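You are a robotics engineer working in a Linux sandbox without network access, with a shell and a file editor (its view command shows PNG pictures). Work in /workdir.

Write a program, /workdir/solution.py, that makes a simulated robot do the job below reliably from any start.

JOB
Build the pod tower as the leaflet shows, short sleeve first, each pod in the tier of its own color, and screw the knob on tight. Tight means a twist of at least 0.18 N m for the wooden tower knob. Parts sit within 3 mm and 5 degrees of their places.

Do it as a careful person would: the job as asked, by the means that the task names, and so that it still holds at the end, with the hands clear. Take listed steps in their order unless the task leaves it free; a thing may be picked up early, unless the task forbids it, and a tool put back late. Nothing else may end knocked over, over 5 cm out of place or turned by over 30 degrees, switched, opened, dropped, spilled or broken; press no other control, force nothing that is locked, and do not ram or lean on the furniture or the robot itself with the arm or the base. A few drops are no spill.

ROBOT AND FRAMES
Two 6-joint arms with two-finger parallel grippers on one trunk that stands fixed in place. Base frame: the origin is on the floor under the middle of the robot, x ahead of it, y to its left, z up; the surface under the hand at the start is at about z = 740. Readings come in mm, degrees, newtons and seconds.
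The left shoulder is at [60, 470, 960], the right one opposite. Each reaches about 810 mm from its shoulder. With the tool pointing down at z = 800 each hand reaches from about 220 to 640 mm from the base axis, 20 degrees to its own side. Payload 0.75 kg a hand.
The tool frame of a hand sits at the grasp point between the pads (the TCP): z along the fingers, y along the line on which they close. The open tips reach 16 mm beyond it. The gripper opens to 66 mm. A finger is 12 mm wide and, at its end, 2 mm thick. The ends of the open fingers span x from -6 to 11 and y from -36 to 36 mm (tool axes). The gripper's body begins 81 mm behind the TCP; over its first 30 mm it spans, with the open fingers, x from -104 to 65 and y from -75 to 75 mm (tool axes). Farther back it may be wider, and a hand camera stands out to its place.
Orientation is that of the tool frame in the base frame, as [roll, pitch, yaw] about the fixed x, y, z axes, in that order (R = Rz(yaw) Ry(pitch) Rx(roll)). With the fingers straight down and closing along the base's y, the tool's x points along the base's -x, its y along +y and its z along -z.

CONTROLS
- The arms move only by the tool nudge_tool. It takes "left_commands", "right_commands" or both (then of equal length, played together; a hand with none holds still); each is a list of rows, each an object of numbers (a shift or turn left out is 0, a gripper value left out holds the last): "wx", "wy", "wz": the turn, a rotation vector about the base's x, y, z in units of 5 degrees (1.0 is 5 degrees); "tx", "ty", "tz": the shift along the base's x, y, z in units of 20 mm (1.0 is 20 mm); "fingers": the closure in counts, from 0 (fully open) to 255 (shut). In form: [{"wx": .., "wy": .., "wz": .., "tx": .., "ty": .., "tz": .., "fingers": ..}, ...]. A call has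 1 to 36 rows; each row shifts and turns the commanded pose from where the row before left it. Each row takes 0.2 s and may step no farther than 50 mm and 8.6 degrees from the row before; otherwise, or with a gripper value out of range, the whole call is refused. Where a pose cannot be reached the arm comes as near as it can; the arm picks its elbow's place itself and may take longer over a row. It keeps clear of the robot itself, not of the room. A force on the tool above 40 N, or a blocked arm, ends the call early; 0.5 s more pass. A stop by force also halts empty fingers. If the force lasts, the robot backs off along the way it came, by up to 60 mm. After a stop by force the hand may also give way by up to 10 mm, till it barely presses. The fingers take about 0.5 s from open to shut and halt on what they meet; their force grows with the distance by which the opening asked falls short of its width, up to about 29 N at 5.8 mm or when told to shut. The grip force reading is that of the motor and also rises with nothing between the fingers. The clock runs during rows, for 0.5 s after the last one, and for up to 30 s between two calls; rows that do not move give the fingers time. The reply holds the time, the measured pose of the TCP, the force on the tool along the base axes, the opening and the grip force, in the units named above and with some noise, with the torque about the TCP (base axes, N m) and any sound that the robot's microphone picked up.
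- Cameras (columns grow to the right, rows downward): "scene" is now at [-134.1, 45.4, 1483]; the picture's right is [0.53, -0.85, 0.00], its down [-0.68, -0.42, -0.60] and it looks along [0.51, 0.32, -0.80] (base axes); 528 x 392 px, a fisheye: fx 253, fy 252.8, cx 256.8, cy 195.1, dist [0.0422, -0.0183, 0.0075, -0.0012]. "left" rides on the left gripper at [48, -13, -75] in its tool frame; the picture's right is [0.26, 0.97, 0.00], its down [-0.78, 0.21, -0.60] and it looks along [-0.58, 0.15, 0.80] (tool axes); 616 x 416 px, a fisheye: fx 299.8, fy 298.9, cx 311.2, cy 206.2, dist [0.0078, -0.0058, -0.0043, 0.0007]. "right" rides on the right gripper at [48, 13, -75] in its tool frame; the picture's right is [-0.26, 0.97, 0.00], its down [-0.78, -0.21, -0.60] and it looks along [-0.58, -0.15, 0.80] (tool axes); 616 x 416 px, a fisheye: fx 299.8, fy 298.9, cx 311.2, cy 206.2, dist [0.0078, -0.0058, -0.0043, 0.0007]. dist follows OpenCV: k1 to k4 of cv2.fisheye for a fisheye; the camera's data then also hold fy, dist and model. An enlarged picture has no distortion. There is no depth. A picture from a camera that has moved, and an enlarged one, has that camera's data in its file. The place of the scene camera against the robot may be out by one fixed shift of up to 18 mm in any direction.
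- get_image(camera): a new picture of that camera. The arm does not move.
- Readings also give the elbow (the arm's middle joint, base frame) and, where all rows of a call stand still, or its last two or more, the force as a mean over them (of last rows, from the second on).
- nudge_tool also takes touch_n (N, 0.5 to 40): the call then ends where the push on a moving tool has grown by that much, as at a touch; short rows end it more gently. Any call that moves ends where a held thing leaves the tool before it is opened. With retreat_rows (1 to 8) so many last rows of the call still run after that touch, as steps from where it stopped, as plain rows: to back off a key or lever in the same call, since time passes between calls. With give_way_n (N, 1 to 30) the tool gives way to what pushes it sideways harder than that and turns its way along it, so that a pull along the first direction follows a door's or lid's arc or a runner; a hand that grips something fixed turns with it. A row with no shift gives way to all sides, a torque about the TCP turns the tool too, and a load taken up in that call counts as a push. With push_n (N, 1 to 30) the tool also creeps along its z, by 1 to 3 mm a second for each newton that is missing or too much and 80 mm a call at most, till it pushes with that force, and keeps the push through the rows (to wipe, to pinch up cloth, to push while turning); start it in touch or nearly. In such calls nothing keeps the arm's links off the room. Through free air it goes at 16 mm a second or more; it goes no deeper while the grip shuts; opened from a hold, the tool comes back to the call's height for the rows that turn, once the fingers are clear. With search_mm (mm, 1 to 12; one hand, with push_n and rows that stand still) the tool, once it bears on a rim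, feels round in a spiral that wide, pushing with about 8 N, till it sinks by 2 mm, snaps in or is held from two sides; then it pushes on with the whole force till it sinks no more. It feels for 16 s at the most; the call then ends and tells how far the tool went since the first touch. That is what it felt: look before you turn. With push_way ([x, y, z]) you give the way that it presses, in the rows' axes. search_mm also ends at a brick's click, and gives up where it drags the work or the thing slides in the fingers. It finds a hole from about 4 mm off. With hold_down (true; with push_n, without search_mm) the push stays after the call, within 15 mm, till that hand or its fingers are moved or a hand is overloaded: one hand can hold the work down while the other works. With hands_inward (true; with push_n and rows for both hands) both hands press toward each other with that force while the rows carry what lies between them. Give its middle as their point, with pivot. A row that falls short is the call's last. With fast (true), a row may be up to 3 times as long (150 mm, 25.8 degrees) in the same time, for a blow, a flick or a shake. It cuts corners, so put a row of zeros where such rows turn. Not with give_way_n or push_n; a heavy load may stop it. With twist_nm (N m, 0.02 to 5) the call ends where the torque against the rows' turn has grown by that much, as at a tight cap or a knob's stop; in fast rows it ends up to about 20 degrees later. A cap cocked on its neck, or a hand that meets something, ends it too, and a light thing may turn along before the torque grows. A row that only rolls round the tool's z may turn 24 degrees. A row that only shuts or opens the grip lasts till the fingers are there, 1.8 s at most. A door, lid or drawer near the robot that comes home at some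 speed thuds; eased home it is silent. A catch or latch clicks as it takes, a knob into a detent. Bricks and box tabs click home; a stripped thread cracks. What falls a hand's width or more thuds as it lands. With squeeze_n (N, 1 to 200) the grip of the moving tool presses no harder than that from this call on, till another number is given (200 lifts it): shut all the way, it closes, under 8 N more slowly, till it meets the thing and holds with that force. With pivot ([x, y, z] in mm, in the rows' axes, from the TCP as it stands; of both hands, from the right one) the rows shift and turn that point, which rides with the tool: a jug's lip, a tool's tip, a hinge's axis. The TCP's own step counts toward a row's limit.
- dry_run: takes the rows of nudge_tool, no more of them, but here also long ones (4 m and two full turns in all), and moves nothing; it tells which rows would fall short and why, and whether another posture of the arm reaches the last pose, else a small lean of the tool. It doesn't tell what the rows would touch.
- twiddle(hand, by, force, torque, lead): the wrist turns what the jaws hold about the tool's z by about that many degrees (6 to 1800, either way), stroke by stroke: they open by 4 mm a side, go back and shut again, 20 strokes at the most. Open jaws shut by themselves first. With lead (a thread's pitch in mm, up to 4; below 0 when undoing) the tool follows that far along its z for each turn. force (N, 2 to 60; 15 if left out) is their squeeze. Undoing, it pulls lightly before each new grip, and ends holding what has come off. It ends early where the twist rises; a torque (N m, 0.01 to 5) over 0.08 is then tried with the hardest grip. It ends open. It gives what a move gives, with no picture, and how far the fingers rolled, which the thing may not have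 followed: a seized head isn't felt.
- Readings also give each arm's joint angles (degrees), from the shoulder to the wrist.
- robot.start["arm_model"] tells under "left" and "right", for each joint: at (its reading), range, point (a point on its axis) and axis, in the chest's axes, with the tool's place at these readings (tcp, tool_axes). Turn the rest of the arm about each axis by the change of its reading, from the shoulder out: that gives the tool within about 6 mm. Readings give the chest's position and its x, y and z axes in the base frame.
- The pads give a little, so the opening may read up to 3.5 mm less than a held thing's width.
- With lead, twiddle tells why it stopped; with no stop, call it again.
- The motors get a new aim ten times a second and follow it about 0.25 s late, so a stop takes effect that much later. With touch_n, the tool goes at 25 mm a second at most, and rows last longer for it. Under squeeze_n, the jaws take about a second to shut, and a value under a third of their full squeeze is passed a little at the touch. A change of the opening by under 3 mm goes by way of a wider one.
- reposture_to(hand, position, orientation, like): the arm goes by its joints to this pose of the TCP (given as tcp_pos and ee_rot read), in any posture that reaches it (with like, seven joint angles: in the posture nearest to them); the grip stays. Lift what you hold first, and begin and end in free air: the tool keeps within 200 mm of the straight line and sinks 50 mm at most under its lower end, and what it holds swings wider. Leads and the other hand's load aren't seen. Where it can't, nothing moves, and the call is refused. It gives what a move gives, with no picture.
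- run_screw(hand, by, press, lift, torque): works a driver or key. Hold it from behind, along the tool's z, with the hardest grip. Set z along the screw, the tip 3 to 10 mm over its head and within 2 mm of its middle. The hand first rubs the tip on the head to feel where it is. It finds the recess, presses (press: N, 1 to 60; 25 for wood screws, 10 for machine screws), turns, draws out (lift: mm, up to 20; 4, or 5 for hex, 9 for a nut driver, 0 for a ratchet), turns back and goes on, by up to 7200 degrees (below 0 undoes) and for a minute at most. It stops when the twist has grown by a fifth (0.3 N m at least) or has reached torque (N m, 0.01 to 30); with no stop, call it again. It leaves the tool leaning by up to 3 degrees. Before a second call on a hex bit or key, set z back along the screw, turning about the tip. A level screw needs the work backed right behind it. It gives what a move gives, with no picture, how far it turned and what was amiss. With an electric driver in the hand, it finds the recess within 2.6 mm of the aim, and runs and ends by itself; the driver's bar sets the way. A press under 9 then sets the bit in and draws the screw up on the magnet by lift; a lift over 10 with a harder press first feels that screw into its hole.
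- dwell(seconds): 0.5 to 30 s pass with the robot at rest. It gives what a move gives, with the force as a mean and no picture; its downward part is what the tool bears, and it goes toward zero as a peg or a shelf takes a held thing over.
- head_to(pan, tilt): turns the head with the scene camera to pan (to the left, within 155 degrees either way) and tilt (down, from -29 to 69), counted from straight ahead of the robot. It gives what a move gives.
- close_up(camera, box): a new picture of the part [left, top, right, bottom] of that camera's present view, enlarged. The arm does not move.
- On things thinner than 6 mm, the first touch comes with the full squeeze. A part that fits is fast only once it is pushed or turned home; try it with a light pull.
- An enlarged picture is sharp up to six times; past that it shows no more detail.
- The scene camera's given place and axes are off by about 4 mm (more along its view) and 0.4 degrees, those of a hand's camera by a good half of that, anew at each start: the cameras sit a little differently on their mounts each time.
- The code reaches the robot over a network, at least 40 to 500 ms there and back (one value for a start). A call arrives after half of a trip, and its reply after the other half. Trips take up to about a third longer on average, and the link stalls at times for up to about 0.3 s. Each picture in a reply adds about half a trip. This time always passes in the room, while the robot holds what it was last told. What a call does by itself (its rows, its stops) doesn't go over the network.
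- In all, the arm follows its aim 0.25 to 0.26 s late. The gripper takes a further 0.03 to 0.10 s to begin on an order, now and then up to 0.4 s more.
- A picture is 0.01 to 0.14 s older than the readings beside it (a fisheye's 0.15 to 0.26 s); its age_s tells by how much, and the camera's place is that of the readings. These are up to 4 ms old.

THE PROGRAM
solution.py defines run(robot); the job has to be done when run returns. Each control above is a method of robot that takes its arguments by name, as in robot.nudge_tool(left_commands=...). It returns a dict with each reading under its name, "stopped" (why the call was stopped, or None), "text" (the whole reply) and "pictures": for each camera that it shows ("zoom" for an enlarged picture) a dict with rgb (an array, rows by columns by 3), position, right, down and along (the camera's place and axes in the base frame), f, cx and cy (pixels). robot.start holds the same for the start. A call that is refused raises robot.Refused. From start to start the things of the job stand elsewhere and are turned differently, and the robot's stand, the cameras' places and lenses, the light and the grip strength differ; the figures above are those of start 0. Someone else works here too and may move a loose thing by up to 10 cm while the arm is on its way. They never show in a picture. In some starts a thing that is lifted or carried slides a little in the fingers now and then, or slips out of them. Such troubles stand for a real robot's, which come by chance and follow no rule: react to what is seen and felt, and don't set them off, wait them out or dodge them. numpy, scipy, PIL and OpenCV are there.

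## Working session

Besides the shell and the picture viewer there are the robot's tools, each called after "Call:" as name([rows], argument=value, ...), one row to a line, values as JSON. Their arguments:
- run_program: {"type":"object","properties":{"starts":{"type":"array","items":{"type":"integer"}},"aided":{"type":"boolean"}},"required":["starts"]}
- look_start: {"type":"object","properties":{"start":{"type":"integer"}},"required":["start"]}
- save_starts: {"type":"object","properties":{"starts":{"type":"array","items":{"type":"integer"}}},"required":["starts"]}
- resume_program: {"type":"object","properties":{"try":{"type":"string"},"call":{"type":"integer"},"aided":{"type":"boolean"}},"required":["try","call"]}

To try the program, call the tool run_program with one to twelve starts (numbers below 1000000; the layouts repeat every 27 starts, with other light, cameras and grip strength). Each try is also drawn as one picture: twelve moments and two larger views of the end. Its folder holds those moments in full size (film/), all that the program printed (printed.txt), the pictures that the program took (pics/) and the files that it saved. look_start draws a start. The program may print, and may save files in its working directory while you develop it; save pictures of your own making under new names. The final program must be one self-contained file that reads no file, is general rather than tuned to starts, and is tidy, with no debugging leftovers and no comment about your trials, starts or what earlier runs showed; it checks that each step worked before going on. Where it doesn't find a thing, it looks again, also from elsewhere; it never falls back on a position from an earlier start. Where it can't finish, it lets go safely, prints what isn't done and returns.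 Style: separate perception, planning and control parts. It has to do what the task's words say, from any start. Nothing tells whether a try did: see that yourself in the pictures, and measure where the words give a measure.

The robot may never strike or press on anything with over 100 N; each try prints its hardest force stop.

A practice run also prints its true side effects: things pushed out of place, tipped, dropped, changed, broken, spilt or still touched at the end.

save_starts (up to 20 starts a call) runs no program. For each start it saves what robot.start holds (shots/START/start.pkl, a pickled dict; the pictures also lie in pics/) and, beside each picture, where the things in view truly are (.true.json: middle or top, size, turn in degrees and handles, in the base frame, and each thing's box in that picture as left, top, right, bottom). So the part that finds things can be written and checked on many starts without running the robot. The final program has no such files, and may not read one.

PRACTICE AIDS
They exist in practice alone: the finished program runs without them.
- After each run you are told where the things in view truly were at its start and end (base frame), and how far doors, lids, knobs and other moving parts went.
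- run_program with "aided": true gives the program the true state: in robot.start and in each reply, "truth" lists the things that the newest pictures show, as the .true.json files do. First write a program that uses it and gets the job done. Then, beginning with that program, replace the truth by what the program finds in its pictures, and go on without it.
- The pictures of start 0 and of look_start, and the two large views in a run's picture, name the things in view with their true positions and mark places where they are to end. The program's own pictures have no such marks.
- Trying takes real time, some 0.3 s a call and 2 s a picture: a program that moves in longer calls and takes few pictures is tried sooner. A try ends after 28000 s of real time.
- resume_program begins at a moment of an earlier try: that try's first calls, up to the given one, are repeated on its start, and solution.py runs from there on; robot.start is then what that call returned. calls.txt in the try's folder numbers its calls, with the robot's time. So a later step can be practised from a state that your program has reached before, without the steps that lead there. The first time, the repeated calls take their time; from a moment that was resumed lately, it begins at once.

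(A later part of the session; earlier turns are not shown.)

View /tmp/o.png

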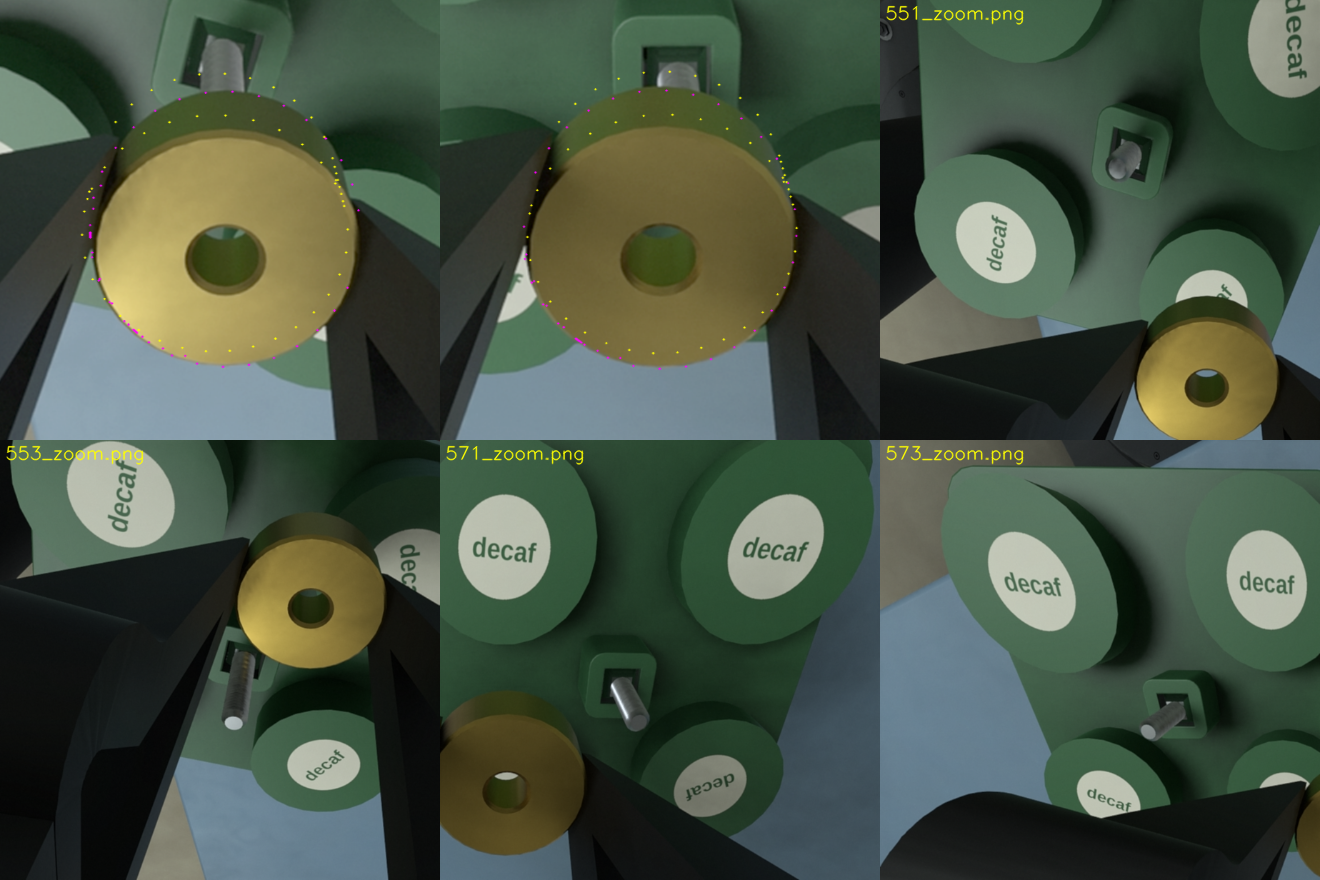

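```bash
cd /workdir/dev/src; wc -l *; cat 45_world*
```

```text
    17 00_head.py
   235 10_geometry.py
   256 20_parts.py
   204 30_edges.py
   181 35_find.py
    63 40_calib.py
   295 45_world.py
   395 50_plan.py
   184 55_site.py
   162 60_arm.py
   505 70_build.py
  2497 total

# ======================================================================================
# Perception: keeping track of what stands where
# ======================================================================================

BY_HAND = (4, 4, 2, 0.4, 0.4, 5)  # spread of a resting part's pose as a hand's camera sees it
HAND_SIGHT = 480.0  # how far a hand's camera makes out a small part


@dataclass
class World:
    """What is known to stand on the table. The tower begins with the foot; unsure parts may be on it.

    Clutter is the height of whatever else stands there. Strangers marks where that stood at first,
    and where something was wrongly taken for a part.
    """

    table: np.ndarray
    clutter: np.ndarray
    strangers: np.ndarray
    tower: list
    loose: list
    unsure: list = ()

    @property
    def foot(self):
        return self.tower[0]

    @property
    def tip(self):
        return self.foot.pose.to_world([0, 0, POST_TOP])

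    @property
    def complete(self):
        """Whether all parts are in the tower, with the knob down on the ferrule."""
        return len(self.tower) == len(ALL_KINDS) and self.tower[-1].pose.p[2] < self.tower[-2].corners[:, 2].max() + 2.5

    @property
    def parts(self):
        return [*self.tower, *self.loose, *self.unsure]

    def without(self, part):
        return replace(self, tower=[p for p in self.tower if p is not part], loose=[p for p in self.loose if p is not part])

    def found(self, part):
        """The world with one more part: in the tower if it sits on one of the next seats, or is a knob on the stud."""
        kind, seats = self.open_seats()
        for seat in seats if part.kind == kind and part.pose.lean < 7 else ():
            off = part.pose.p - seat.p
            if norm(off[:2]) < 5 and (off[2] < 2.5 or kind == "knob"):
                seated = part.at(Pose(seat.p + (kind == "knob") * off[2] * UP, rz(part.pose.yaw)))
                return replace(self, tower=self.tower + [seated])
        return replace(self, loose=self.loose + [part])

    def skew(self, part):
        """How far a square part is turned against the foot."""
        return wrap(part.pose.yaw - self.foot.pose.yaw, 90)

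    def askew(self, limit):
        """The tiers in the tower that are turned against the foot by more than the limit."""
        return [part for part in self.tower if part.shape.square and abs(self.skew(part)) > limit]

    def perched(self, part):
        """Whether a loose part rests on something other than the table, or in a hole of a loose tier."""
        return (part.corners[:, 2].min() > TABLE + 4 or all(abs(part.pose.lean - r.lean) > 5 for r in part.shape.rests())
                or any(overlap(part, other) and other.shape.square > part.shape.square for other in self.loose))

    def missing(self, held=()):
        """The kinds of the parts whose whereabouts aren't known."""
        return list((Counter(ALL_KINDS) - Counter(part.kind for part in [*self.parts, *held])).elements())

    def open_seats(self):
        """The kind of part that comes next, and its seats that are still empty."""
        for kind, bearer, seats in STEPS:
            base = next(part.pose for part in self.tower if part.kind == bearer)
            taken = [part.pose.p for part in self.tower if part.kind == kind]
            empty = [base @ seat for seat in seats if all(norm((base @ seat).p - place) > 25 for place in taken)]
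            if empty:
                return kind, empty
        return None, []

    def ahead(self, kind, foot_pose):
        """The world as it will be when that kind's turn has come, with the foot at that pose."""
        world = replace(self, tower=[part.moved(foot_pose @ self.foot.pose.inv()) for part in self.tower])
        while world.open_seats()[0] not in (kind, None):
            earlier, seats = world.open_seats()
            world.tower = world.tower + [Part(earlier, seat) for seat in seats]
            world.loose = [part for part in world.loose if part.kind != earlier]
        return world


def first_world(view, witnesses=()):
    """The world as a mosaic shows it before the work begins."""
    table = table_top(view)
    parts = find_parts(view, ALL_KINDS, distance_to(table) < 15, witnesses=witnesses)
    clutter, feet = clutter_heights(view, parts, table), [part for part in parts if part.kind == "foot"]
    return World(table, clutter, clutter > 0, feet, [part for part in parts if part not in feet])


def search_table(view, world, held, upset=None):
    """The world with those of its missing parts added that the view shows.

    A mosaic is searched for fallen parts only on the upset cells, a hand's view all over the table nearby.
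    """
    region, spread = world.table & (world.clutter < 100), ON_TABLE
    if upset is None:
        region = upset = region & (norm(level_points(CELL) - view.camera.pose.p) < HAND_SIGHT)
        spread = BY_HAND
    sight, doubtful = view.behind(world.parts), distance_to(world.strangers | ~world.table) < 15
    found = [part for part in find_parts(sight, world.missing(held), region, upset, spread)
             if not any(overlap(part, other) for other in world.parts)
             and (not look_up(doubtful, part.middle) or refit(sight, part, spread)[1] > SURE_MATCH)]
    return replace(world, tower=[p for p in found if p.kind == "foot"] or world.tower,
                   loose=world.loose + [p for p in found if p.kind != "foot"])


def unexplained_change(earlier, later):
    """The pixels in which two mosaics differ more than the worlds do that were seen in them."""
    (before, old), (after, new) = earlier, later
    come, gone = ([p for p in a.parts if all(p.kind != q.kind or norm(p.middle - q.middle) > 12 for q in b.parts)]
                  for a, b in ((new, old), (old, new)))
    explained = after.covered_by(come, 4) | (after.covered_by(gone, 8) & bare_table(after)[1])
    return opened(after.differs(before) & ~explained, 3)


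def suspect_pixels(view, change, shape):
    """Where in a mosaic such a part may lie, judging by the change and its paint; the likeliest first."""
    size = max(shape.radius, shape.height / 2)
    density = blurred(change * (1 + view.paint(shape.paint)), 0.55 * size)
    peaks = (density >= cv2.dilate(density, disc(min(1.3 * size, 50)))) & (density > 0.15)
    return np.argwhere(peaks)[np.argsort(-density[peaks]), ::-1]


def layer_of(bearer, tower):
    """A square part of the tower with the pods that it bears."""
    return [part for part in tower if part.shape.paint == bearer.shape.paint]


def turned_layers(view, parts):
    """The tower's parts, with the foot and each tier turned about the post as the view shows them."""
    for bearer in [part for part in parts if part.shape.square]:
        layer = layer_of(bearer, parts)
        sight = view.behind(part for part in parts if part not in layer)
        motion = best_motion([sight], layer, yaws_about(bearer.pose.p, range(-8, 9)), flat_shifts(1, 1), 1.0)
        finer = fit([sight], [part.moved(motion) for part in layer], bearer.pose, (1, 1, 0.3, 1, 1, 2), (1.5, 1.2, 0.8))[0]
        spin = nudge(Pose(bearer.pose.p), [0, 0, 0, 0, 0, (finer @ motion).yaw])
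        parts = [part.moved(spin) if part in layer else part for part in parts]
    return parts


def track_tower(view, tower, unsure):
    """The tower as the view shows it; as it was, if too much of it is covered."""
    base = tower[0].pose
    for (reach, step, angles), extra in itertools.product(((6, 2, [0]), (130, 5, range(-45, 46, 6))),
                                                          [list(unsure)] * bool(unsure) + [[]]):
        parts = tower + extra
        motion = best_motion([view], parts, yaws_about(base.p, angles), flat_shifts(reach, step), 0.6 * step)
        finer, share = fit([view], [part.moved(motion) for part in parts], Pose(motion.to_world(base.p)), ON_TABLE)
        if share > FAIR_MATCH:
            parts = turned_layers(view, [part.moved(finer @ motion) for part in parts])
            finer, share = fit([view], parts, Pose(parts[0].pose.p), (2, 2, 0.01, 0.01, 0.01, 0.01), (1.2, 0.8))
            if share > GOOD_MATCH:
                return [part.at(Pose(part.pose.p + (finer.to_world(base.p) - base.p) * [1, 1, 0], rz(part.pose.yaw)))
                        for part in parts[:len(tower)]]
    return tower


def track_loose(view, world, change):
    """The loose parts that are still in their places, or may be so out of sight."""
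    loose = []
    for part in world.loose:
        sight = view.behind(world.without(part).parts)
        if sight.share_in_sight(part) < 0.4:
            loose.append(part)
            continue
        seen, match = refit(sight, part)
        if match > FAIR_MATCH:
            loose.append(seen)
        elif change[view.covered_by([part])].mean() < 0.1:
            loose.append(part)
    return loose


def seating(view, world, part):
    """A part where the view shows it, on its seat or higher up, and the share of its edges that show there."""
    sight = view.behind(world.parts)
    turns = yaws_about(part.pose.p, range(-8, 9, 2) if part.shape.square else [0])
    highest = POD_BODY if part.kind.endswith("pod") else world.tip[2] - part.pose.p[2]
    best = (part, 0.0)
    for rises in (np.zeros(1), np.arange(3, highest + 1)):
        seen = part.moved(best_motion([sight], [part], turns, rises[:, None] * UP, 1.0))
        motion, share = fit([sight], [seen], Pose(seen.middle), (0.7, 0.7, 1.2, 1, 1, 2), (1.5, 1.2, 0.8))
        if share > best[1] + 0.05:
            best = (seen.moved(motion), share)
    return best


def check_seats(view, world, held):
    """The world with those missing parts added that sit on the tower's next seats, or are stuck above them."""
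    kind, seats = world.open_seats()
    matches = [seating(view, world, Part(kind, seat)) for seat in seats if kind in world.missing(held)]
    for seen, match in sorted(matches, key=lambda option: -option[1]):
        if match > GOOD_MATCH and kind in world.missing(held):
            world = world.found(seen)
    return world


def updated_world(view, earlier, world, held):
    """The world as a new mosaic shows it."""
    tower, change = world.tower and track_tower(view.behind(world.loose), world.tower, world.unsure), view.differs(earlier)
    world = replace(world, tower=tower, loose=track_loose(view, world, change), unsure=())
    upset = distance_to(sample(opened(change, 2), view.camera.project(level_points(CELL, TABLE + 12))) > 0.5) < 20
    world = search_table(view, check_seats(view, world, held) if tower else world, held, upset)
    return replace(world, clutter=clutter_heights(view, world.parts, world.table))


def sight_part(view, part):
    """A resting part as a hand's camera sees it, and how well it matches there."""
    matches = []
    for reach in (3, 9):
        guess = part.moved(best_motion([view], [part], [Pose()], flat_shifts(reach, 1.5), 1.5))
        motion, share = fit([view], [guess], Pose(guess.middle), BY_HAND)
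        matches.append((guess.moved(motion), share * min(1.0, 0.7 + view.painted(guess.moved(motion))[0])))
    return max(matches, key=lambda match: match[1])


def sight_load(view, tool, load):
    """The held part in the tool's frame, which it may have slid or swung in, and how well it matches."""
    pads, part = tool @ Pose(PADS), load.moved(tool)
    expected, options = max(view.share_in_sight(part), 0.1), []
    sides = () if held_endwise(load) else (-1, 1)
    near, far = ([(nudge(pads, [0, 0, 0, 0, side * angle, 0]), 12) for angle in angles for side in sides]
                 for angles in ((5, 10, 16, 23, 31), range(40, 91, 10)))
    spins = [(nudge(part.pose, [0, 0, 0, 0, 0, angle]), 3) for angle in range(-32, 33, 7) if load.shape.square]
    for guesses in ([(Pose(), reach) for reach in (0, 3, 12)] + near + spins, far):
        for swing, reach in guesses:
            steps = np.arange(-reach, reach + 1.0)
            seen = part.moved(best_motion([view], [part], [swing], lattice(steps, [0], steps) @ tool.R.T, 1.0))
            motion, share = fit([view], [seen], pads, (2, 0.7, 2, 1, 4, 1), (2.0, 1.2, 0.8, 0.6))
            seen = seen.moved(motion)
            share *= min(1.0, 0.15 + view.share_in_sight(seen) / expected)
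            change = norm(seen.middle - part.middle) + norm(turn_of(seen.pose.R @ part.pose.R.T))
            options.append((share - min(0.003 * change, 0.04), seen.moved(tool.inv()), share))
        if max(share for _, _, share in options) > SURE_MATCH:
            break
    return max(options, key=lambda option: option[0])[1:]


def sight_tower(views, world, bearer):
    """The motion that takes the foot or a tier to where a hand's camera sees it, and how well the tower matches."""
    motion = best_motion(views, world.tower, [Pose()], flat_shifts(6, 1.5), 1.2)
    top = Pose(motion.to_world(bearer.pose.to_world([0, 0, bearer.shape.height])))
    finer, share = fit(views, [part.moved(motion) for part in world.tower], top, (3, 3, 2, 0.5, 0.5, 1.5), (2.0, 1.5, 1.0))
    motion, layer = finer @ motion, layer_of(bearer, world.tower)
    views = [view.behind(part.moved(motion) for part in world.tower if part not in layer) for view in views]
    finer, _ = fit(views, [part.moved(motion) for part in layer], top, (1, 1, 1, 0.3, 0.3, 1.5), (1.2, 0.8, 0.6))
    return finer @ motion, share


class Eyes:
    """Takes the pictures."""

    def __init__(self, robot):
        self.robot = robot
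        self.lenses = {hand: Camera(robot.get_image(camera=hand)["pictures"][hand]) for hand in HANDS}
        self.correction = Pose()
        self.tiles = []

    def _enlarged(self, name, camera, middle, half):
        corner = np.clip(middle - half, 0, camera.size - 2 * half).astype(int).tolist()
        reply = self.robot.close_up(camera=name, box=corner + [c + 2 * half for c in corner])
        return Camera(reply["pictures"]["zoom"])

    def face_table(self):
        self.robot.head_to(pan=0, tilt=48)
        self.robot.dwell(seconds=0.5)
        self.tiles = [Camera(self.robot.get_image(camera="scene")["pictures"]["scene"])]

    def scene(self, anew=True):
        """The whole table as a mosaic of the scene camera's enlarged pictures."""
        whole = self.tiles[0]
        if anew:
            self.tiles[1:] = [self._enlarged("scene", whole, whole.project([480, y, TABLE]), 72) for y in (-430, 0, 430)]
        return View(mosaic([tile.at(self.correction @ tile.told) for tile in self.tiles]))

    def hand(self, arm, focus=None):
        """What a hand's camera sees, enlarged about the points of focus if there are any."""
        if focus is None:
            camera = Camera(self.robot.get_image(camera=arm.hand)["pictures"][arm.hand])
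        else:
            lens = self.lenses[arm.hand].at(arm.tool @ arm.model.mount)
            pixels = np.clip(lens.project(focus), 0, lens.size)
            half = int(np.clip(np.ptp(pixels, axis=0).max() / 2 + 30, 60, 150))
            camera = self._enlarged(arm.hand, lens, (pixels.min(0) + pixels.max(0)) / 2, half)
        return View(arm.model.locate(camera), [fingers_at(arm.tool, arm.opening)])
```

```bash
cd /workdir/dev/src; cat 70_build*
```

```text
# ======================================================================================
# Control: the steps of the job
# ======================================================================================

PARK = {hand: inverse(hand, Pose([280, 540 * SIDE[hand], 1080], TOOL_DOWN)) for hand in HANDS}
TIGHT = 0.3  # N m at the wrist, beyond its own friction
MOST_SKEW = 2.5  # how far a full tier may be turned against the foot


class Setback(Exception):
    """A step didn't work; the robot may look and try again."""


class Stuck(Exception):
    """The job can't be finished."""


def lower_end(load, tool):
    """The middle of a held part's lower face, in the tool's frame."""
    ends = load.pose.to_world([[0, 0, 0], [0, 0, load.shape.height]])
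    return ends[tool.to_world(ends)[:, 2].argmin()]


def holding(arm, goal, height=0.0):
    """The tool's pose that holds the arm's load at a height over the goal."""
    return goal.shifted(height * UP) @ arm.load.pose.inv()


class Builder:
    def __init__(self, robot):
        self.arms = {hand: Arm(robot, hand) for hand in HANDS}
        self.eyes = Eyes(robot)
        self.world = self.planner = self.site = None
        self.margin = 50.0  # the room that is kept when travelling
        self.setbacks = 0  # since the tower last grew
        self.sought = set()  # the missing kinds that have been searched for
        self.surveyed = None  # the last mosaic and the world that it showed
        self.change = 0  # marks the pixels of the mosaic at which a missing part may have come to lie
        self.squarings = 0
        self.tight = False

    def believe(self, world):
        self.world = world
        self.planner = Planner(world, {hand: arm.model for hand, arm in self.arms.items()}, self.setbacks)

    @property
    def loads(self):
        return [arm.load for arm in self.arms.values() if arm.load]

    # ---- Moving -----------------------------------------------------------------------

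    def require(self, arm, worked, what):
        """Raises a setback if the hand has lost its load or a move didn't work."""
        if arm.load and arm.opening < held_width(arm.load) - 7:
            load, arm.load = arm.load, None
            arm.fingers(just_open(held_width(load)))
            raise Setback(f"the {load.kind} slipped out of the fingers")
        if not worked:
            raise Setback(f"could not {what}")

    def travel(self, arm, q):
        self.require(arm, np.isfinite(q).all(), "reach the next pose")
        corners = self.planner.route(arm.hand, arm.q, q, arm.opening, arm.load, self.margin)
        self.require(arm, arm.swing(corners), "move freely")

    def park(self, but=None):
        for arm in self.arms.values():
            for _ in range(3):
                if arm.hand != but and abs(arm.q - PARK[arm.hand]).max() > 5:
                    with suppress(Setback):
                        self.travel(arm, PARK[arm.hand])

    # ---- Looking ----------------------------------------------------------------------

    def set_up(self):
        """Clears the view, finds the parts and learns the arms' errors."""
        for hand, arm in self.arms.items():
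            arm.swing([raised(hand, arm.q, 1080), PARK[hand]])
        self.eyes.face_table()
        self.believe(first_world(self.eyes.scene()))
        pods = [part for part in self.world.loose if part.kind.endswith("pod")]
        if len(pods) < 4:
            raise Stuck("too few pods are in view")
        calibration = Calibration(self.eyes.scene(anew=False).camera, pods)
        shots = [(arm, camera) for arm in self.arms.values() for camera in self.calibrate(arm, calibration, pods)]
        self.eyes.correction, self.margin = calibration.unpack(calibration.values)[1], 25.0
        view = self.eyes.scene()
        self.believe(first_world(view, [arm.model.locate(camera) for arm, camera in shots]))
        self.surveyed = view, self.world

    def calibrate(self, arm, calibration, pods):
        """Looks at the pods from varied postures; gives the pictures that were of use."""
        region = distance_to(np.any([footprint(pod.corners) for pod in pods], axis=0)) < 70
        postures = varied_lookouts(self.planner, arm.hand, self.eyes.lenses[arm.hand], calibration.lids)
        cameras = []
        for q in itertools.islice(postures, 14):
            with suppress(Setback):
                self.travel(arm, q)
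                view = self.eyes.hand(arm)
                seen = find_parts(view, [pod.kind for pod in pods], region, spread=(8, 8, 8, 2, 2, 5))
                cameras += [view.camera] * calibration.add(arm.hand, view.camera, seen)
                for hand, model in calibration.unpack(calibration.values)[0].items():
                    self.arms[hand].model = model
            if len(cameras) == 7:
                break
        self.believe(self.world)
        self.park()
        if len(cameras) < 4:
            raise Stuck(f"the {arm.hand} hand's camera doesn't find the pods")
        return cameras

    def survey(self):
        """Clears the view and brings the world up to date, checking what was put on the tower last."""
        self.park()
        view = self.eyes.scene()
        world = updated_world(view, self.surveyed[0], self.world, self.loads)
        if len(world.tower) > len(self.world.tower):
            self.setbacks = 0
        self.sought &= set(world.missing())
        earlier, self.surveyed = self.surveyed, (view, world)
        self.change = np.maximum(self.change, unexplained_change(earlier, self.surveyed))
        if not self.setbacks and not world.missing():
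            self.change[:] = 0
        self.believe(world)

    def doubt(self, part):
        """Forgets where a loose part was thought to be, so that it has to be found anew."""
        self.change = np.maximum(self.change, self.surveyed[0].covered_by([part]) / 2)
        self.believe(replace(self.world.without(part), strangers=self.world.strangers | footprint(part.corners)))

    def look_round(self, points, odds, count, focus=None):
        """Gives what the hands' cameras see of the points from so many places."""
        for hand, q in itertools.islice(searching_lookouts(self.planner, self.eyes.lenses, points, odds), count):
            self.park(but=hand)
            self.arms[hand].fingers(FULL_OPENING)
            self.travel(self.arms[hand], q)
            yield self.eyes.hand(self.arms[hand], focus)

    def inspect(self, kind, pixel):
        """Looks from close by for a part, lying in whatever way, behind a pixel of the mosaic; tells if it's there."""
        scene, shape = self.surveyed[0], SHAPES[kind]
        places = self.planner.room.perches(scene.camera, pixel, shape)
        around = np.concatenate([ring(shape.radius + 35, count=8) + place for place in places])
        views = [scene, *self.look_round(places, np.ones(len(places)), 3, around)]
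        part, match = find_stray([view.behind(self.world.parts) for view in views], kind, places)
        if match > GOOD_MATCH:
            self.believe(self.world.found(part))
        return match > GOOD_MATCH

    def seek(self, kind):
        """Searches with the hands' cameras, first where the scene camera saw a change or can't see at all."""
        wanting = self.world.missing().count(kind)
        if any(self.inspect(kind, pixel) for pixel in suspect_pixels(self.surveyed[0], self.change, SHAPES[kind])[:3]):
            return
        scene, points, table = self.surveyed[0], level_points(10 * CELL), self.world.table[::10, ::10]
        hidden = sample(scene.covered_by(self.world.parts).astype(np.float32), scene.camera.project(points)) > 0.5
        odds = 0.05 + hidden + (distance_to(self.world.clutter > 0) < 20)[::10, ::10]
        for view in self.look_round(points[table], odds[table], 10):
            self.believe(search_table(view, self.world, self.loads))
            if self.world.missing().count(kind) < wanting:
                return
        raise Setback(f"could not find the {kind}")

    def check_load(self, arm, also=np.zeros((0, 3))):
        """Measures how the part lies in the fingers; gives the view, which also shows the given points."""
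        load = arm.load.moved(arm.tool)
        view = self.eyes.hand(arm, np.r_[load.corners, also] if load.shape.radius < 20 else None)
        load, match = sight_load(view, arm.tool, arm.load)
        self.require(arm, match > FAIR_MATCH, f"make out the {load.kind} in the fingers")
        arm.load = load
        return view.behind([load.moved(arm.tool)])

    def take_aim(self, arm, placing):
        """Hovers over the seat and measures the load and the tower; gives the goal as the hand's camera sees it."""
        seat, views = placing.seat, []
        hover = holding(arm, placing.goal, seat.entry)
        if seat.on == "table":
            self.travel(arm, arm.model.joints(hover))
            self.check_load(arm)
            return placing.goal
        top = np.r_[ring(30, 0), ring(30, -50)] + self.world.tip
        for peek in self.planner.peeks(arm.hand, hover, arm.load, self.eyes.lenses[arm.hand]) * (seat.on != "tier"):
            self.travel(arm, arm.model.joints(peek))
            views.append(self.eyes.hand(arm, top).behind([arm.load.moved(arm.tool)]))
        self.travel(arm, arm.model.joints(hover))
        views.append(self.check_load(arm, top))
        motion, match = sight_tower([view.behind(self.world.loose) for view in views], self.world, seat.bearer)
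        self.require(arm, match > FAIR_MATCH, "find the tower where it was")
        return motion @ placing.goal

    # ---- Handling ---------------------------------------------------------------------

    def close_on(self, arm, part, grip):
        """Looks at a part from close by, moves in and grips it; gives the part as it was seen."""
        width = held_width(part.at(grip.inv()))
        arm.fingers(wide_open(width))
        self.travel(arm, arm.model.joints(backed_off(part.pose @ grip)))
        seen, match = sight_part(self.eyes.hand(arm).behind(self.world.without(part).parts), part)
        if match < FAIR_MATCH:
            if part in self.world.loose:
                self.doubt(part)
            raise Setback(f"the {part.kind} is no longer where it was")
        tool = seen.pose @ grip
        reached = arm.line(tool.toward(backed_off(tool), 0.12), 60) and arm.settle(tool, PADS, 1.0)
        if reached:
            arm.fingers(0)
        if not reached or not -7 < arm.opening - width < 2 + 4 * part.shape.square:
            self.let_go(arm, backed_off(arm.tool), width)
            raise Setback(f"could not grip the {part.kind}")
        return seen

    def let_go(self, arm, retreat, width=None):
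        """Opens the fingers a little wider than the load, or than the given width, and withdraws."""
        arm.relax()
        arm.fingers(just_open(width or held_width(arm.load)))
        arm.load = None
        arm.line(retreat)

    def pick(self, plan):
        arm, tip = self.arms[plan.placing.hand], self.world.tip
        seen = self.close_on(arm, plan.part, plan.grip)
        self.believe(self.world.without(plan.part))
        arm.load = seen.moved(arm.tool.inv())
        arm.load.pose.p[1] -= arm.load.middle[1]
        if norm((seen.middle - tip)[:2]) > seen.shape.radius:
            self.require(arm, arm.line(arm.tool.shifted(LIFT * UP)), f"lift the {seen.kind}")
            return
        eased_off = Pose(seen.pose.p, rz(seen.pose.yaw)) if seen.pose.lean < 8 else seen.pose
        clear = holding(arm, eased_off, tip[2] + HOVER - seen.corners[:, 2].min())
        if not (arm.line(holding(arm, eased_off, 4), 25, contact=True) and arm.line(clear, 50, contact=True)):
            self.let_go(arm, clear)
            raise Setback(f"could not draw the {seen.kind} off the post")

    def place(self, placing):
        """Takes the held part to its seat and leaves it there."""
        arm, seat = self.arms[placing.hand], placing.seat
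        part, planned = Part(arm.load.kind, seat.pose), arm.load
        goal = self.take_aim(arm, placing)
        swing = angle_between(arm.load.pose.R[:, 2], planned.pose.R[:, 2])
        release = self.planner.release_for(arm.hand, arm.load, placing)
        if release is None and swing < 3 and norm(arm.load.middle - planned.middle) < 2:
            release = placing.release
        self.require(arm, release is not None and swing < 25, f"seat the {part.kind} as it now lies in the fingers")
        hover = holding(arm, goal, seat.entry)
        try:
            if seat.on == "table":
                self.set_down(arm, goal, release)
            elif seat.on == "tier":
                self.sink_pod(arm, goal, release, self.world.skew(seat.bearer))
            else:
                self.thread(arm, goal, seat.entry - HOVER)
                if seat.on == "post":
                    self.slide_down(arm, holding(arm, goal, release))
                else:
                    self.catch_thread(arm, goal.shifted((seat.entry - HOVER) * UP).p)
        except Setback:
            arm.line(arm.tool.shifted((hover.p[2] - arm.tool.p[2]) * UP), 50, contact=True)
            raise
        if seat.on == "thread":
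            self.turn_knob(arm, arm.load.moved(arm.tool))
        else:
            self.let_go(arm, arm.tool.shifted((hover.p[2] - arm.tool.p[2]) * UP))
        self.believe(replace(self.world, loose=self.world.loose + [part]) if seat.on == "table"
                     else replace(self.world, unsure=[part]))

    def set_down(self, arm, goal, release):
        low = holding(arm, goal, release - 1)
        if arm.settle(low.shifted(21 * UP), arm.load.middle, 2.5):
            arm.lower(low, 3.2)
        self.require(arm, arm.tool.p[2] < low.p[2] + 6, f"set the {arm.load.kind} down")

    def sink_pod(self, arm, goal, release, skew):
        """Lowers a pod into its hole, drawing a tier that is turned against the foot straight with it."""
        middle = arm.load.middle
        self.require(arm, arm.settle(holding(arm, goal, POD_BODY + 8), middle, 1.5), "line up the pod")
        straight = nudge(self.world.foot.pose, [0, 0, 0, 0, 0, -np.clip(1.2 * skew, -6, 6)])
        low = holding(arm, Pose(straight.to_world(goal.p), goal.R), release)
        self.require(arm, arm.lower(low.shifted(6 * UP), 5), "lower the pod into its hole")
        arm.glide(low, middle, 0.6, steps=4)
        self.require(arm, arm.tool.p[2] < low.p[2] + 8, "lower the pod into its hole")

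    def thread(self, arm, goal, tip):
        """Slips the held part's hole over the stud, whose tip is that high over the goal."""
        load, hole = arm.load, lower_end(arm.load, arm.tool)
        lined_up = arm.line(holding(arm, goal, tip + 11), 25) and arm.glide(holding(arm, goal, tip + 3), hole, load.shape.aim)
        self.require(arm, lined_up, f"line up the {load.kind}")
        way = arm.miss(holding(arm, goal, tip - (5 if load.kind == "knob" else 9)), hole)[2]
        self.require(arm, arm.lower(arm.tool.shifted(way * UP), 4.5), f"get the {load.kind} over the stud")
        self.check_load(arm)
        self.require(arm, norm(lower_end(arm.load, arm.tool) - hole) < 4, f"get the {load.kind} over the stud")

    def slide_down(self, arm, low):
        """Takes a threaded part down the post, easing it back and a little aside where it binds."""
        for aside in [np.zeros(3), *ring(1.0, count=4)]:
            if arm.lower(low.shifted(aside), 6):
                return
            self.require(arm, arm.line(arm.tool.shifted(5 * UP), 25, contact=True), f"free the {arm.load.kind}")
        self.require(arm, False, f"slide the {arm.load.kind} down the post")

    def drag(self, site):
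        """Slides the foot to the site by its post."""
        arm, foot = self.arms[site.hand], self.world.foot
        self.close_on(arm, foot, foot.pose.inv() @ site.tool)
        start = arm.tool
        arm.haul(start.shifted(site.pose.p - foot.pose.p + UP))
        moved = (arm.tool.p - start.p) * [1, 1, 0]
        arm.relax()
        arm.fingers(wide_open(foot.shape.width))
        arm.line(backed_off(arm.tool))
        self.believe(replace(self.world, tower=[part.moved(Pose(moved)) for part in self.world.tower]))

    def square_up(self, hand, tool, inward):
        """Presses both open fingers against a tier's side, which turns it in line with the foot."""
        arm, (far, near) = self.arms[hand], STAND_OFFS
        self.squarings += 1
        arm.fingers(FULL_OPENING)
        self.travel(arm, arm.model.joints(tool.shifted(-far * inward)))
        motion, match = sight_tower([self.eyes.hand(arm).behind(self.world.loose)], self.world, self.world.foot)
        self.require(arm, match > FAIR_MATCH, "find the tower where it was")
        tool = motion @ tool
        lined_up = arm.settle(tool.shifted(-near * inward), PADS, 1.5)
        if lined_up:
            arm.line(tool.shifted((2 + self.squarings) * inward), 15, rest=2, contact=True)
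        self.require(arm, arm.line(tool.shifted(-far * inward), 40) and lined_up, "square the tier")

    # ---- The knob ---------------------------------------------------------------------

    def stroke(self, arm, axis):
        """Turns the gripped knob as far as the wrist goes; tells whether it turned freely all the way."""
        start, angle = arm.tool, STROKE + arm.q[5] * SIDE[arm.hand]
        shares = np.linspace(0, 1, int(abs(angle) / 8) + 2)[1:]
        path = [arm.model.joints(nudge(Pose(axis), [0, 0, -3 - s, 0, 0, -angle * s]) @ start) for s in shares]
        return arm.follow(path, contact=True, twist_nm=0.2)

    def catch_thread(self, arm, tip):
        """Gives the knob its first turn, and checks that the stud has drawn it in."""
        self.stroke(arm, tip)
        self.check_load(arm)
        self.require(arm, arm.load.moved(arm.tool).pose.p[2] < tip[2] - 4, "catch the thread with the knob")

    def tighten(self, arm, friction):
        """Leans on the knob by degrees; tells whether the twist has grown to tight."""
        for lead in (3, 4, 5, 5.5, 6, 6, 6.5, 6.5, 7, 7, 7, 7):
            if arm.q[5] * SIDE[arm.hand] < -STROKE - 5:
                break
            arm.follow([arm.q - [0, 0, 0, 0, 0, lead * SIDE[arm.hand]]], rest=2, contact=True)
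            if arm.twist > TIGHT + friction:
                arm.follow([], rest=2, contact=True)
                if arm.twist > TIGHT + friction - 0.04:
                    return True
        return False

    def turn_knob(self, arm, knob):
        """Screws the knob down, stroke by stroke, until it is tight; starts at it and ends over it."""
        shape, frictions = knob.shape, [0.04]
        for _ in range(16):
            arm.relax()
            arm.fingers(just_open(shape.width) + 3)
            arm.load = None
            arm.swing([np.r_[arm.q[:5], STROKE * SIDE[arm.hand]]], 400)
            knob, match = sight_part(self.eyes.hand(arm), knob.at(Pose(knob.pose.p)))
            grip = Pose(knob.pose.p + (shape.pinch + PADS[2]) * UP, tool_axes(arm.tool.yaw + 180, 0))
            if match < FAIR_MATCH or not arm.settle(grip, PADS, 1.0):
                break
            arm.fingers(0)
            if self.stroke(arm, knob.pose.p):
                frictions.append(arm.twist)
            elif self.tighten(arm, np.clip(np.median(frictions), 0, 0.1)):
                self.tight = True
                break
        self.let_go(arm, arm.tool.shifted(40 * UP), shape.width)

    def resume_knob(self):
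        """Goes back to a knob that is on the stud but not yet tight."""
        knob = self.world.tower[-1]
        self.believe(replace(self.world.without(knob), unsure=[knob]))
        arm = self.arms[HANDS[spans(knob.pose.p).argmin()]]
        over = Pose(knob.pose.p + (knob.shape.pinch + PADS[2] + 40) * UP, TOOL_DOWN)
        arm.fingers(wide_open(knob.shape.width))
        self.travel(arm, np.r_[arm.model.joints(over)[:5], STROKE * SIDE[arm.hand]])
        self.require(arm, arm.line(Pose(over.p - 40 * UP, arm.tool.R), 40), "reach the knob")
        self.turn_knob(arm, knob)

    # ---- The whole job ----------------------------------------------------------------

    def move(self, plan, what):
        if plan is None:
            raise Setback(f"found no way to {what}")
        self.pick(plan)
        self.place(plan.placing)

    def unload(self, arm, to_tower):
        """Places a part that is still in the hand: on the tower if it may and can go there, else on the table."""
        placing = to_tower and self.planner.placing(arm.hand, arm.load, tower_seats(self.world))
        placing = placing or plan_setting_down(self.planner, arm.hand, arm.load, self.site or present_site(self.world))
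        if placing is None:
            raise Stuck(f"found no place to put the {arm.load.kind} down")
        self.place(placing)

    def prepare(self):
        """Takes one step toward a site with all parts within reach of it; tells whether one was needed."""
        self.site = site = choose_site(self.planner)
        if site is None:
            raise Stuck("found no site within reach for the tower")
        if site.blockers:
            plans = (way(self.planner, part, site) for way in (plan_nearing, plan_moving_out) for part in site.blockers)
            self.move(first(plans), "clear the tower's site")
        elif site.hand:
            self.drag(site)
        else:
            plan = first(plan_nearing(self.planner, part, site) for part in self.world.loose
                         if not readiness(self.planner, part, site)(part.pose))
            if plan is None:
                self.site = None
                return False
            self.move(plan, "hand a part over")
        return True

    def plan_freeing(self, part):
        """A transfer that takes a part off whatever it lies on: to the tower if it is due, else to the table."""
        due = self.site is None and part.kind == self.world.open_seats()[0]
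        detours = (way(self.planner, part, self.site or present_site(self.world)) for way in (plan_nearing, plan_moving_out))
        return due and self.planner.transfer([part], tower_seats(self.world)) or first(detours)

    def fetch(self, kind):
        """Brings a part of the kind to the tower, or at least a step nearer to it."""
        if all(part.kind != kind for part in self.world.loose):
            return self.seek(kind)
        parts = [part for part in self.world.loose if part.kind == kind]
        detours = (way(self.planner, part, present_site(self.world))
                   for way in (plan_nearing, plan_making_room, plan_moving_out) for part in parts)
        plan = self.planner.transfer(parts, tower_seats(self.world)) or first(detours)
        if plan is None and self.setbacks % 2:
            for part in parts:
                self.doubt(part)
        return self.move(plan, f"move the {kind}")

    def next_step(self):
        """Does the one thing that is needed next."""
        world = self.world
        if not world.tower:
            return self.seek("foot")
        kind, _ = world.open_seats()
        for arm in self.arms.values():
            if arm.load:
                return self.unload(arm, arm.load.kind == kind and self.site is None and self.setbacks % 3)
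        if kind is None:
            return self.resume_knob()
        if unsought := set(world.missing()) - self.sought:
            self.sought |= {min(unsought)}
            return self.seek(min(unsought))
        if plan := first(self.plan_freeing(part) for part in world.loose if world.perched(part)):
            return self.move(plan, "take a part off another")
        if len(world.tower) == 1 and self.prepare():
            return None
        askew = world.askew(MOST_SKEW) if not kind.endswith("pod") and self.squarings < 5 else []
        if plan := first(self.planner.squaring(tier) for tier in askew):
            return self.square_up(*plan)
        return self.fetch(kind)

    def build(self):
        self.set_up()
        for _ in range(80):
            if self.tight and self.world.complete:
                if self.world.askew(5):
                    raise Stuck("a tier is turned against the foot")
                return
            try:
                self.next_step()
            except Setback as setback:
                print(f"Setback: {setback}.")
                self.setbacks += 1
                if self.setbacks > 7:
                    raise Stuck(str(setback)) from setback
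            self.survey()
        raise Stuck("too many steps were needed")

    def give_up(self):
        """Puts down whatever is held and withdraws; gives the steps that aren't done."""
        if self.world is None:
            return ["all"]
        for arm in self.arms.values():
            for _ in range(3):
                with suppress(Setback, Stuck):
                    if arm.load:
                        self.unload(arm, False)
            if arm.load:
                above = arm.tool
                arm.lower(above.shifted((TABLE - arm.load.moved(above).corners[:, 2].min()) * UP), 2)
                self.let_go(arm, above)
        self.park()
        placed = Counter(part.kind for part in self.world.tower)
        return ([kind for kind, _, seats in STEPS if placed[kind] < len(seats)]
                + [f"squaring the {tier.kind}" for tier in self.world.askew(5)]
                + ["screwing the knob down tight"] * (not (self.tight and self.world.complete)))


def run(robot):
    builder = Builder(robot)
    try:
        builder.build()
        print("The tower is built and the knob is tight.")
    except (Stuck, robot.Refused) as reason:
        print(f"Stopped: {reason}. Not done: {', '.join(builder.give_up())}.")
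```

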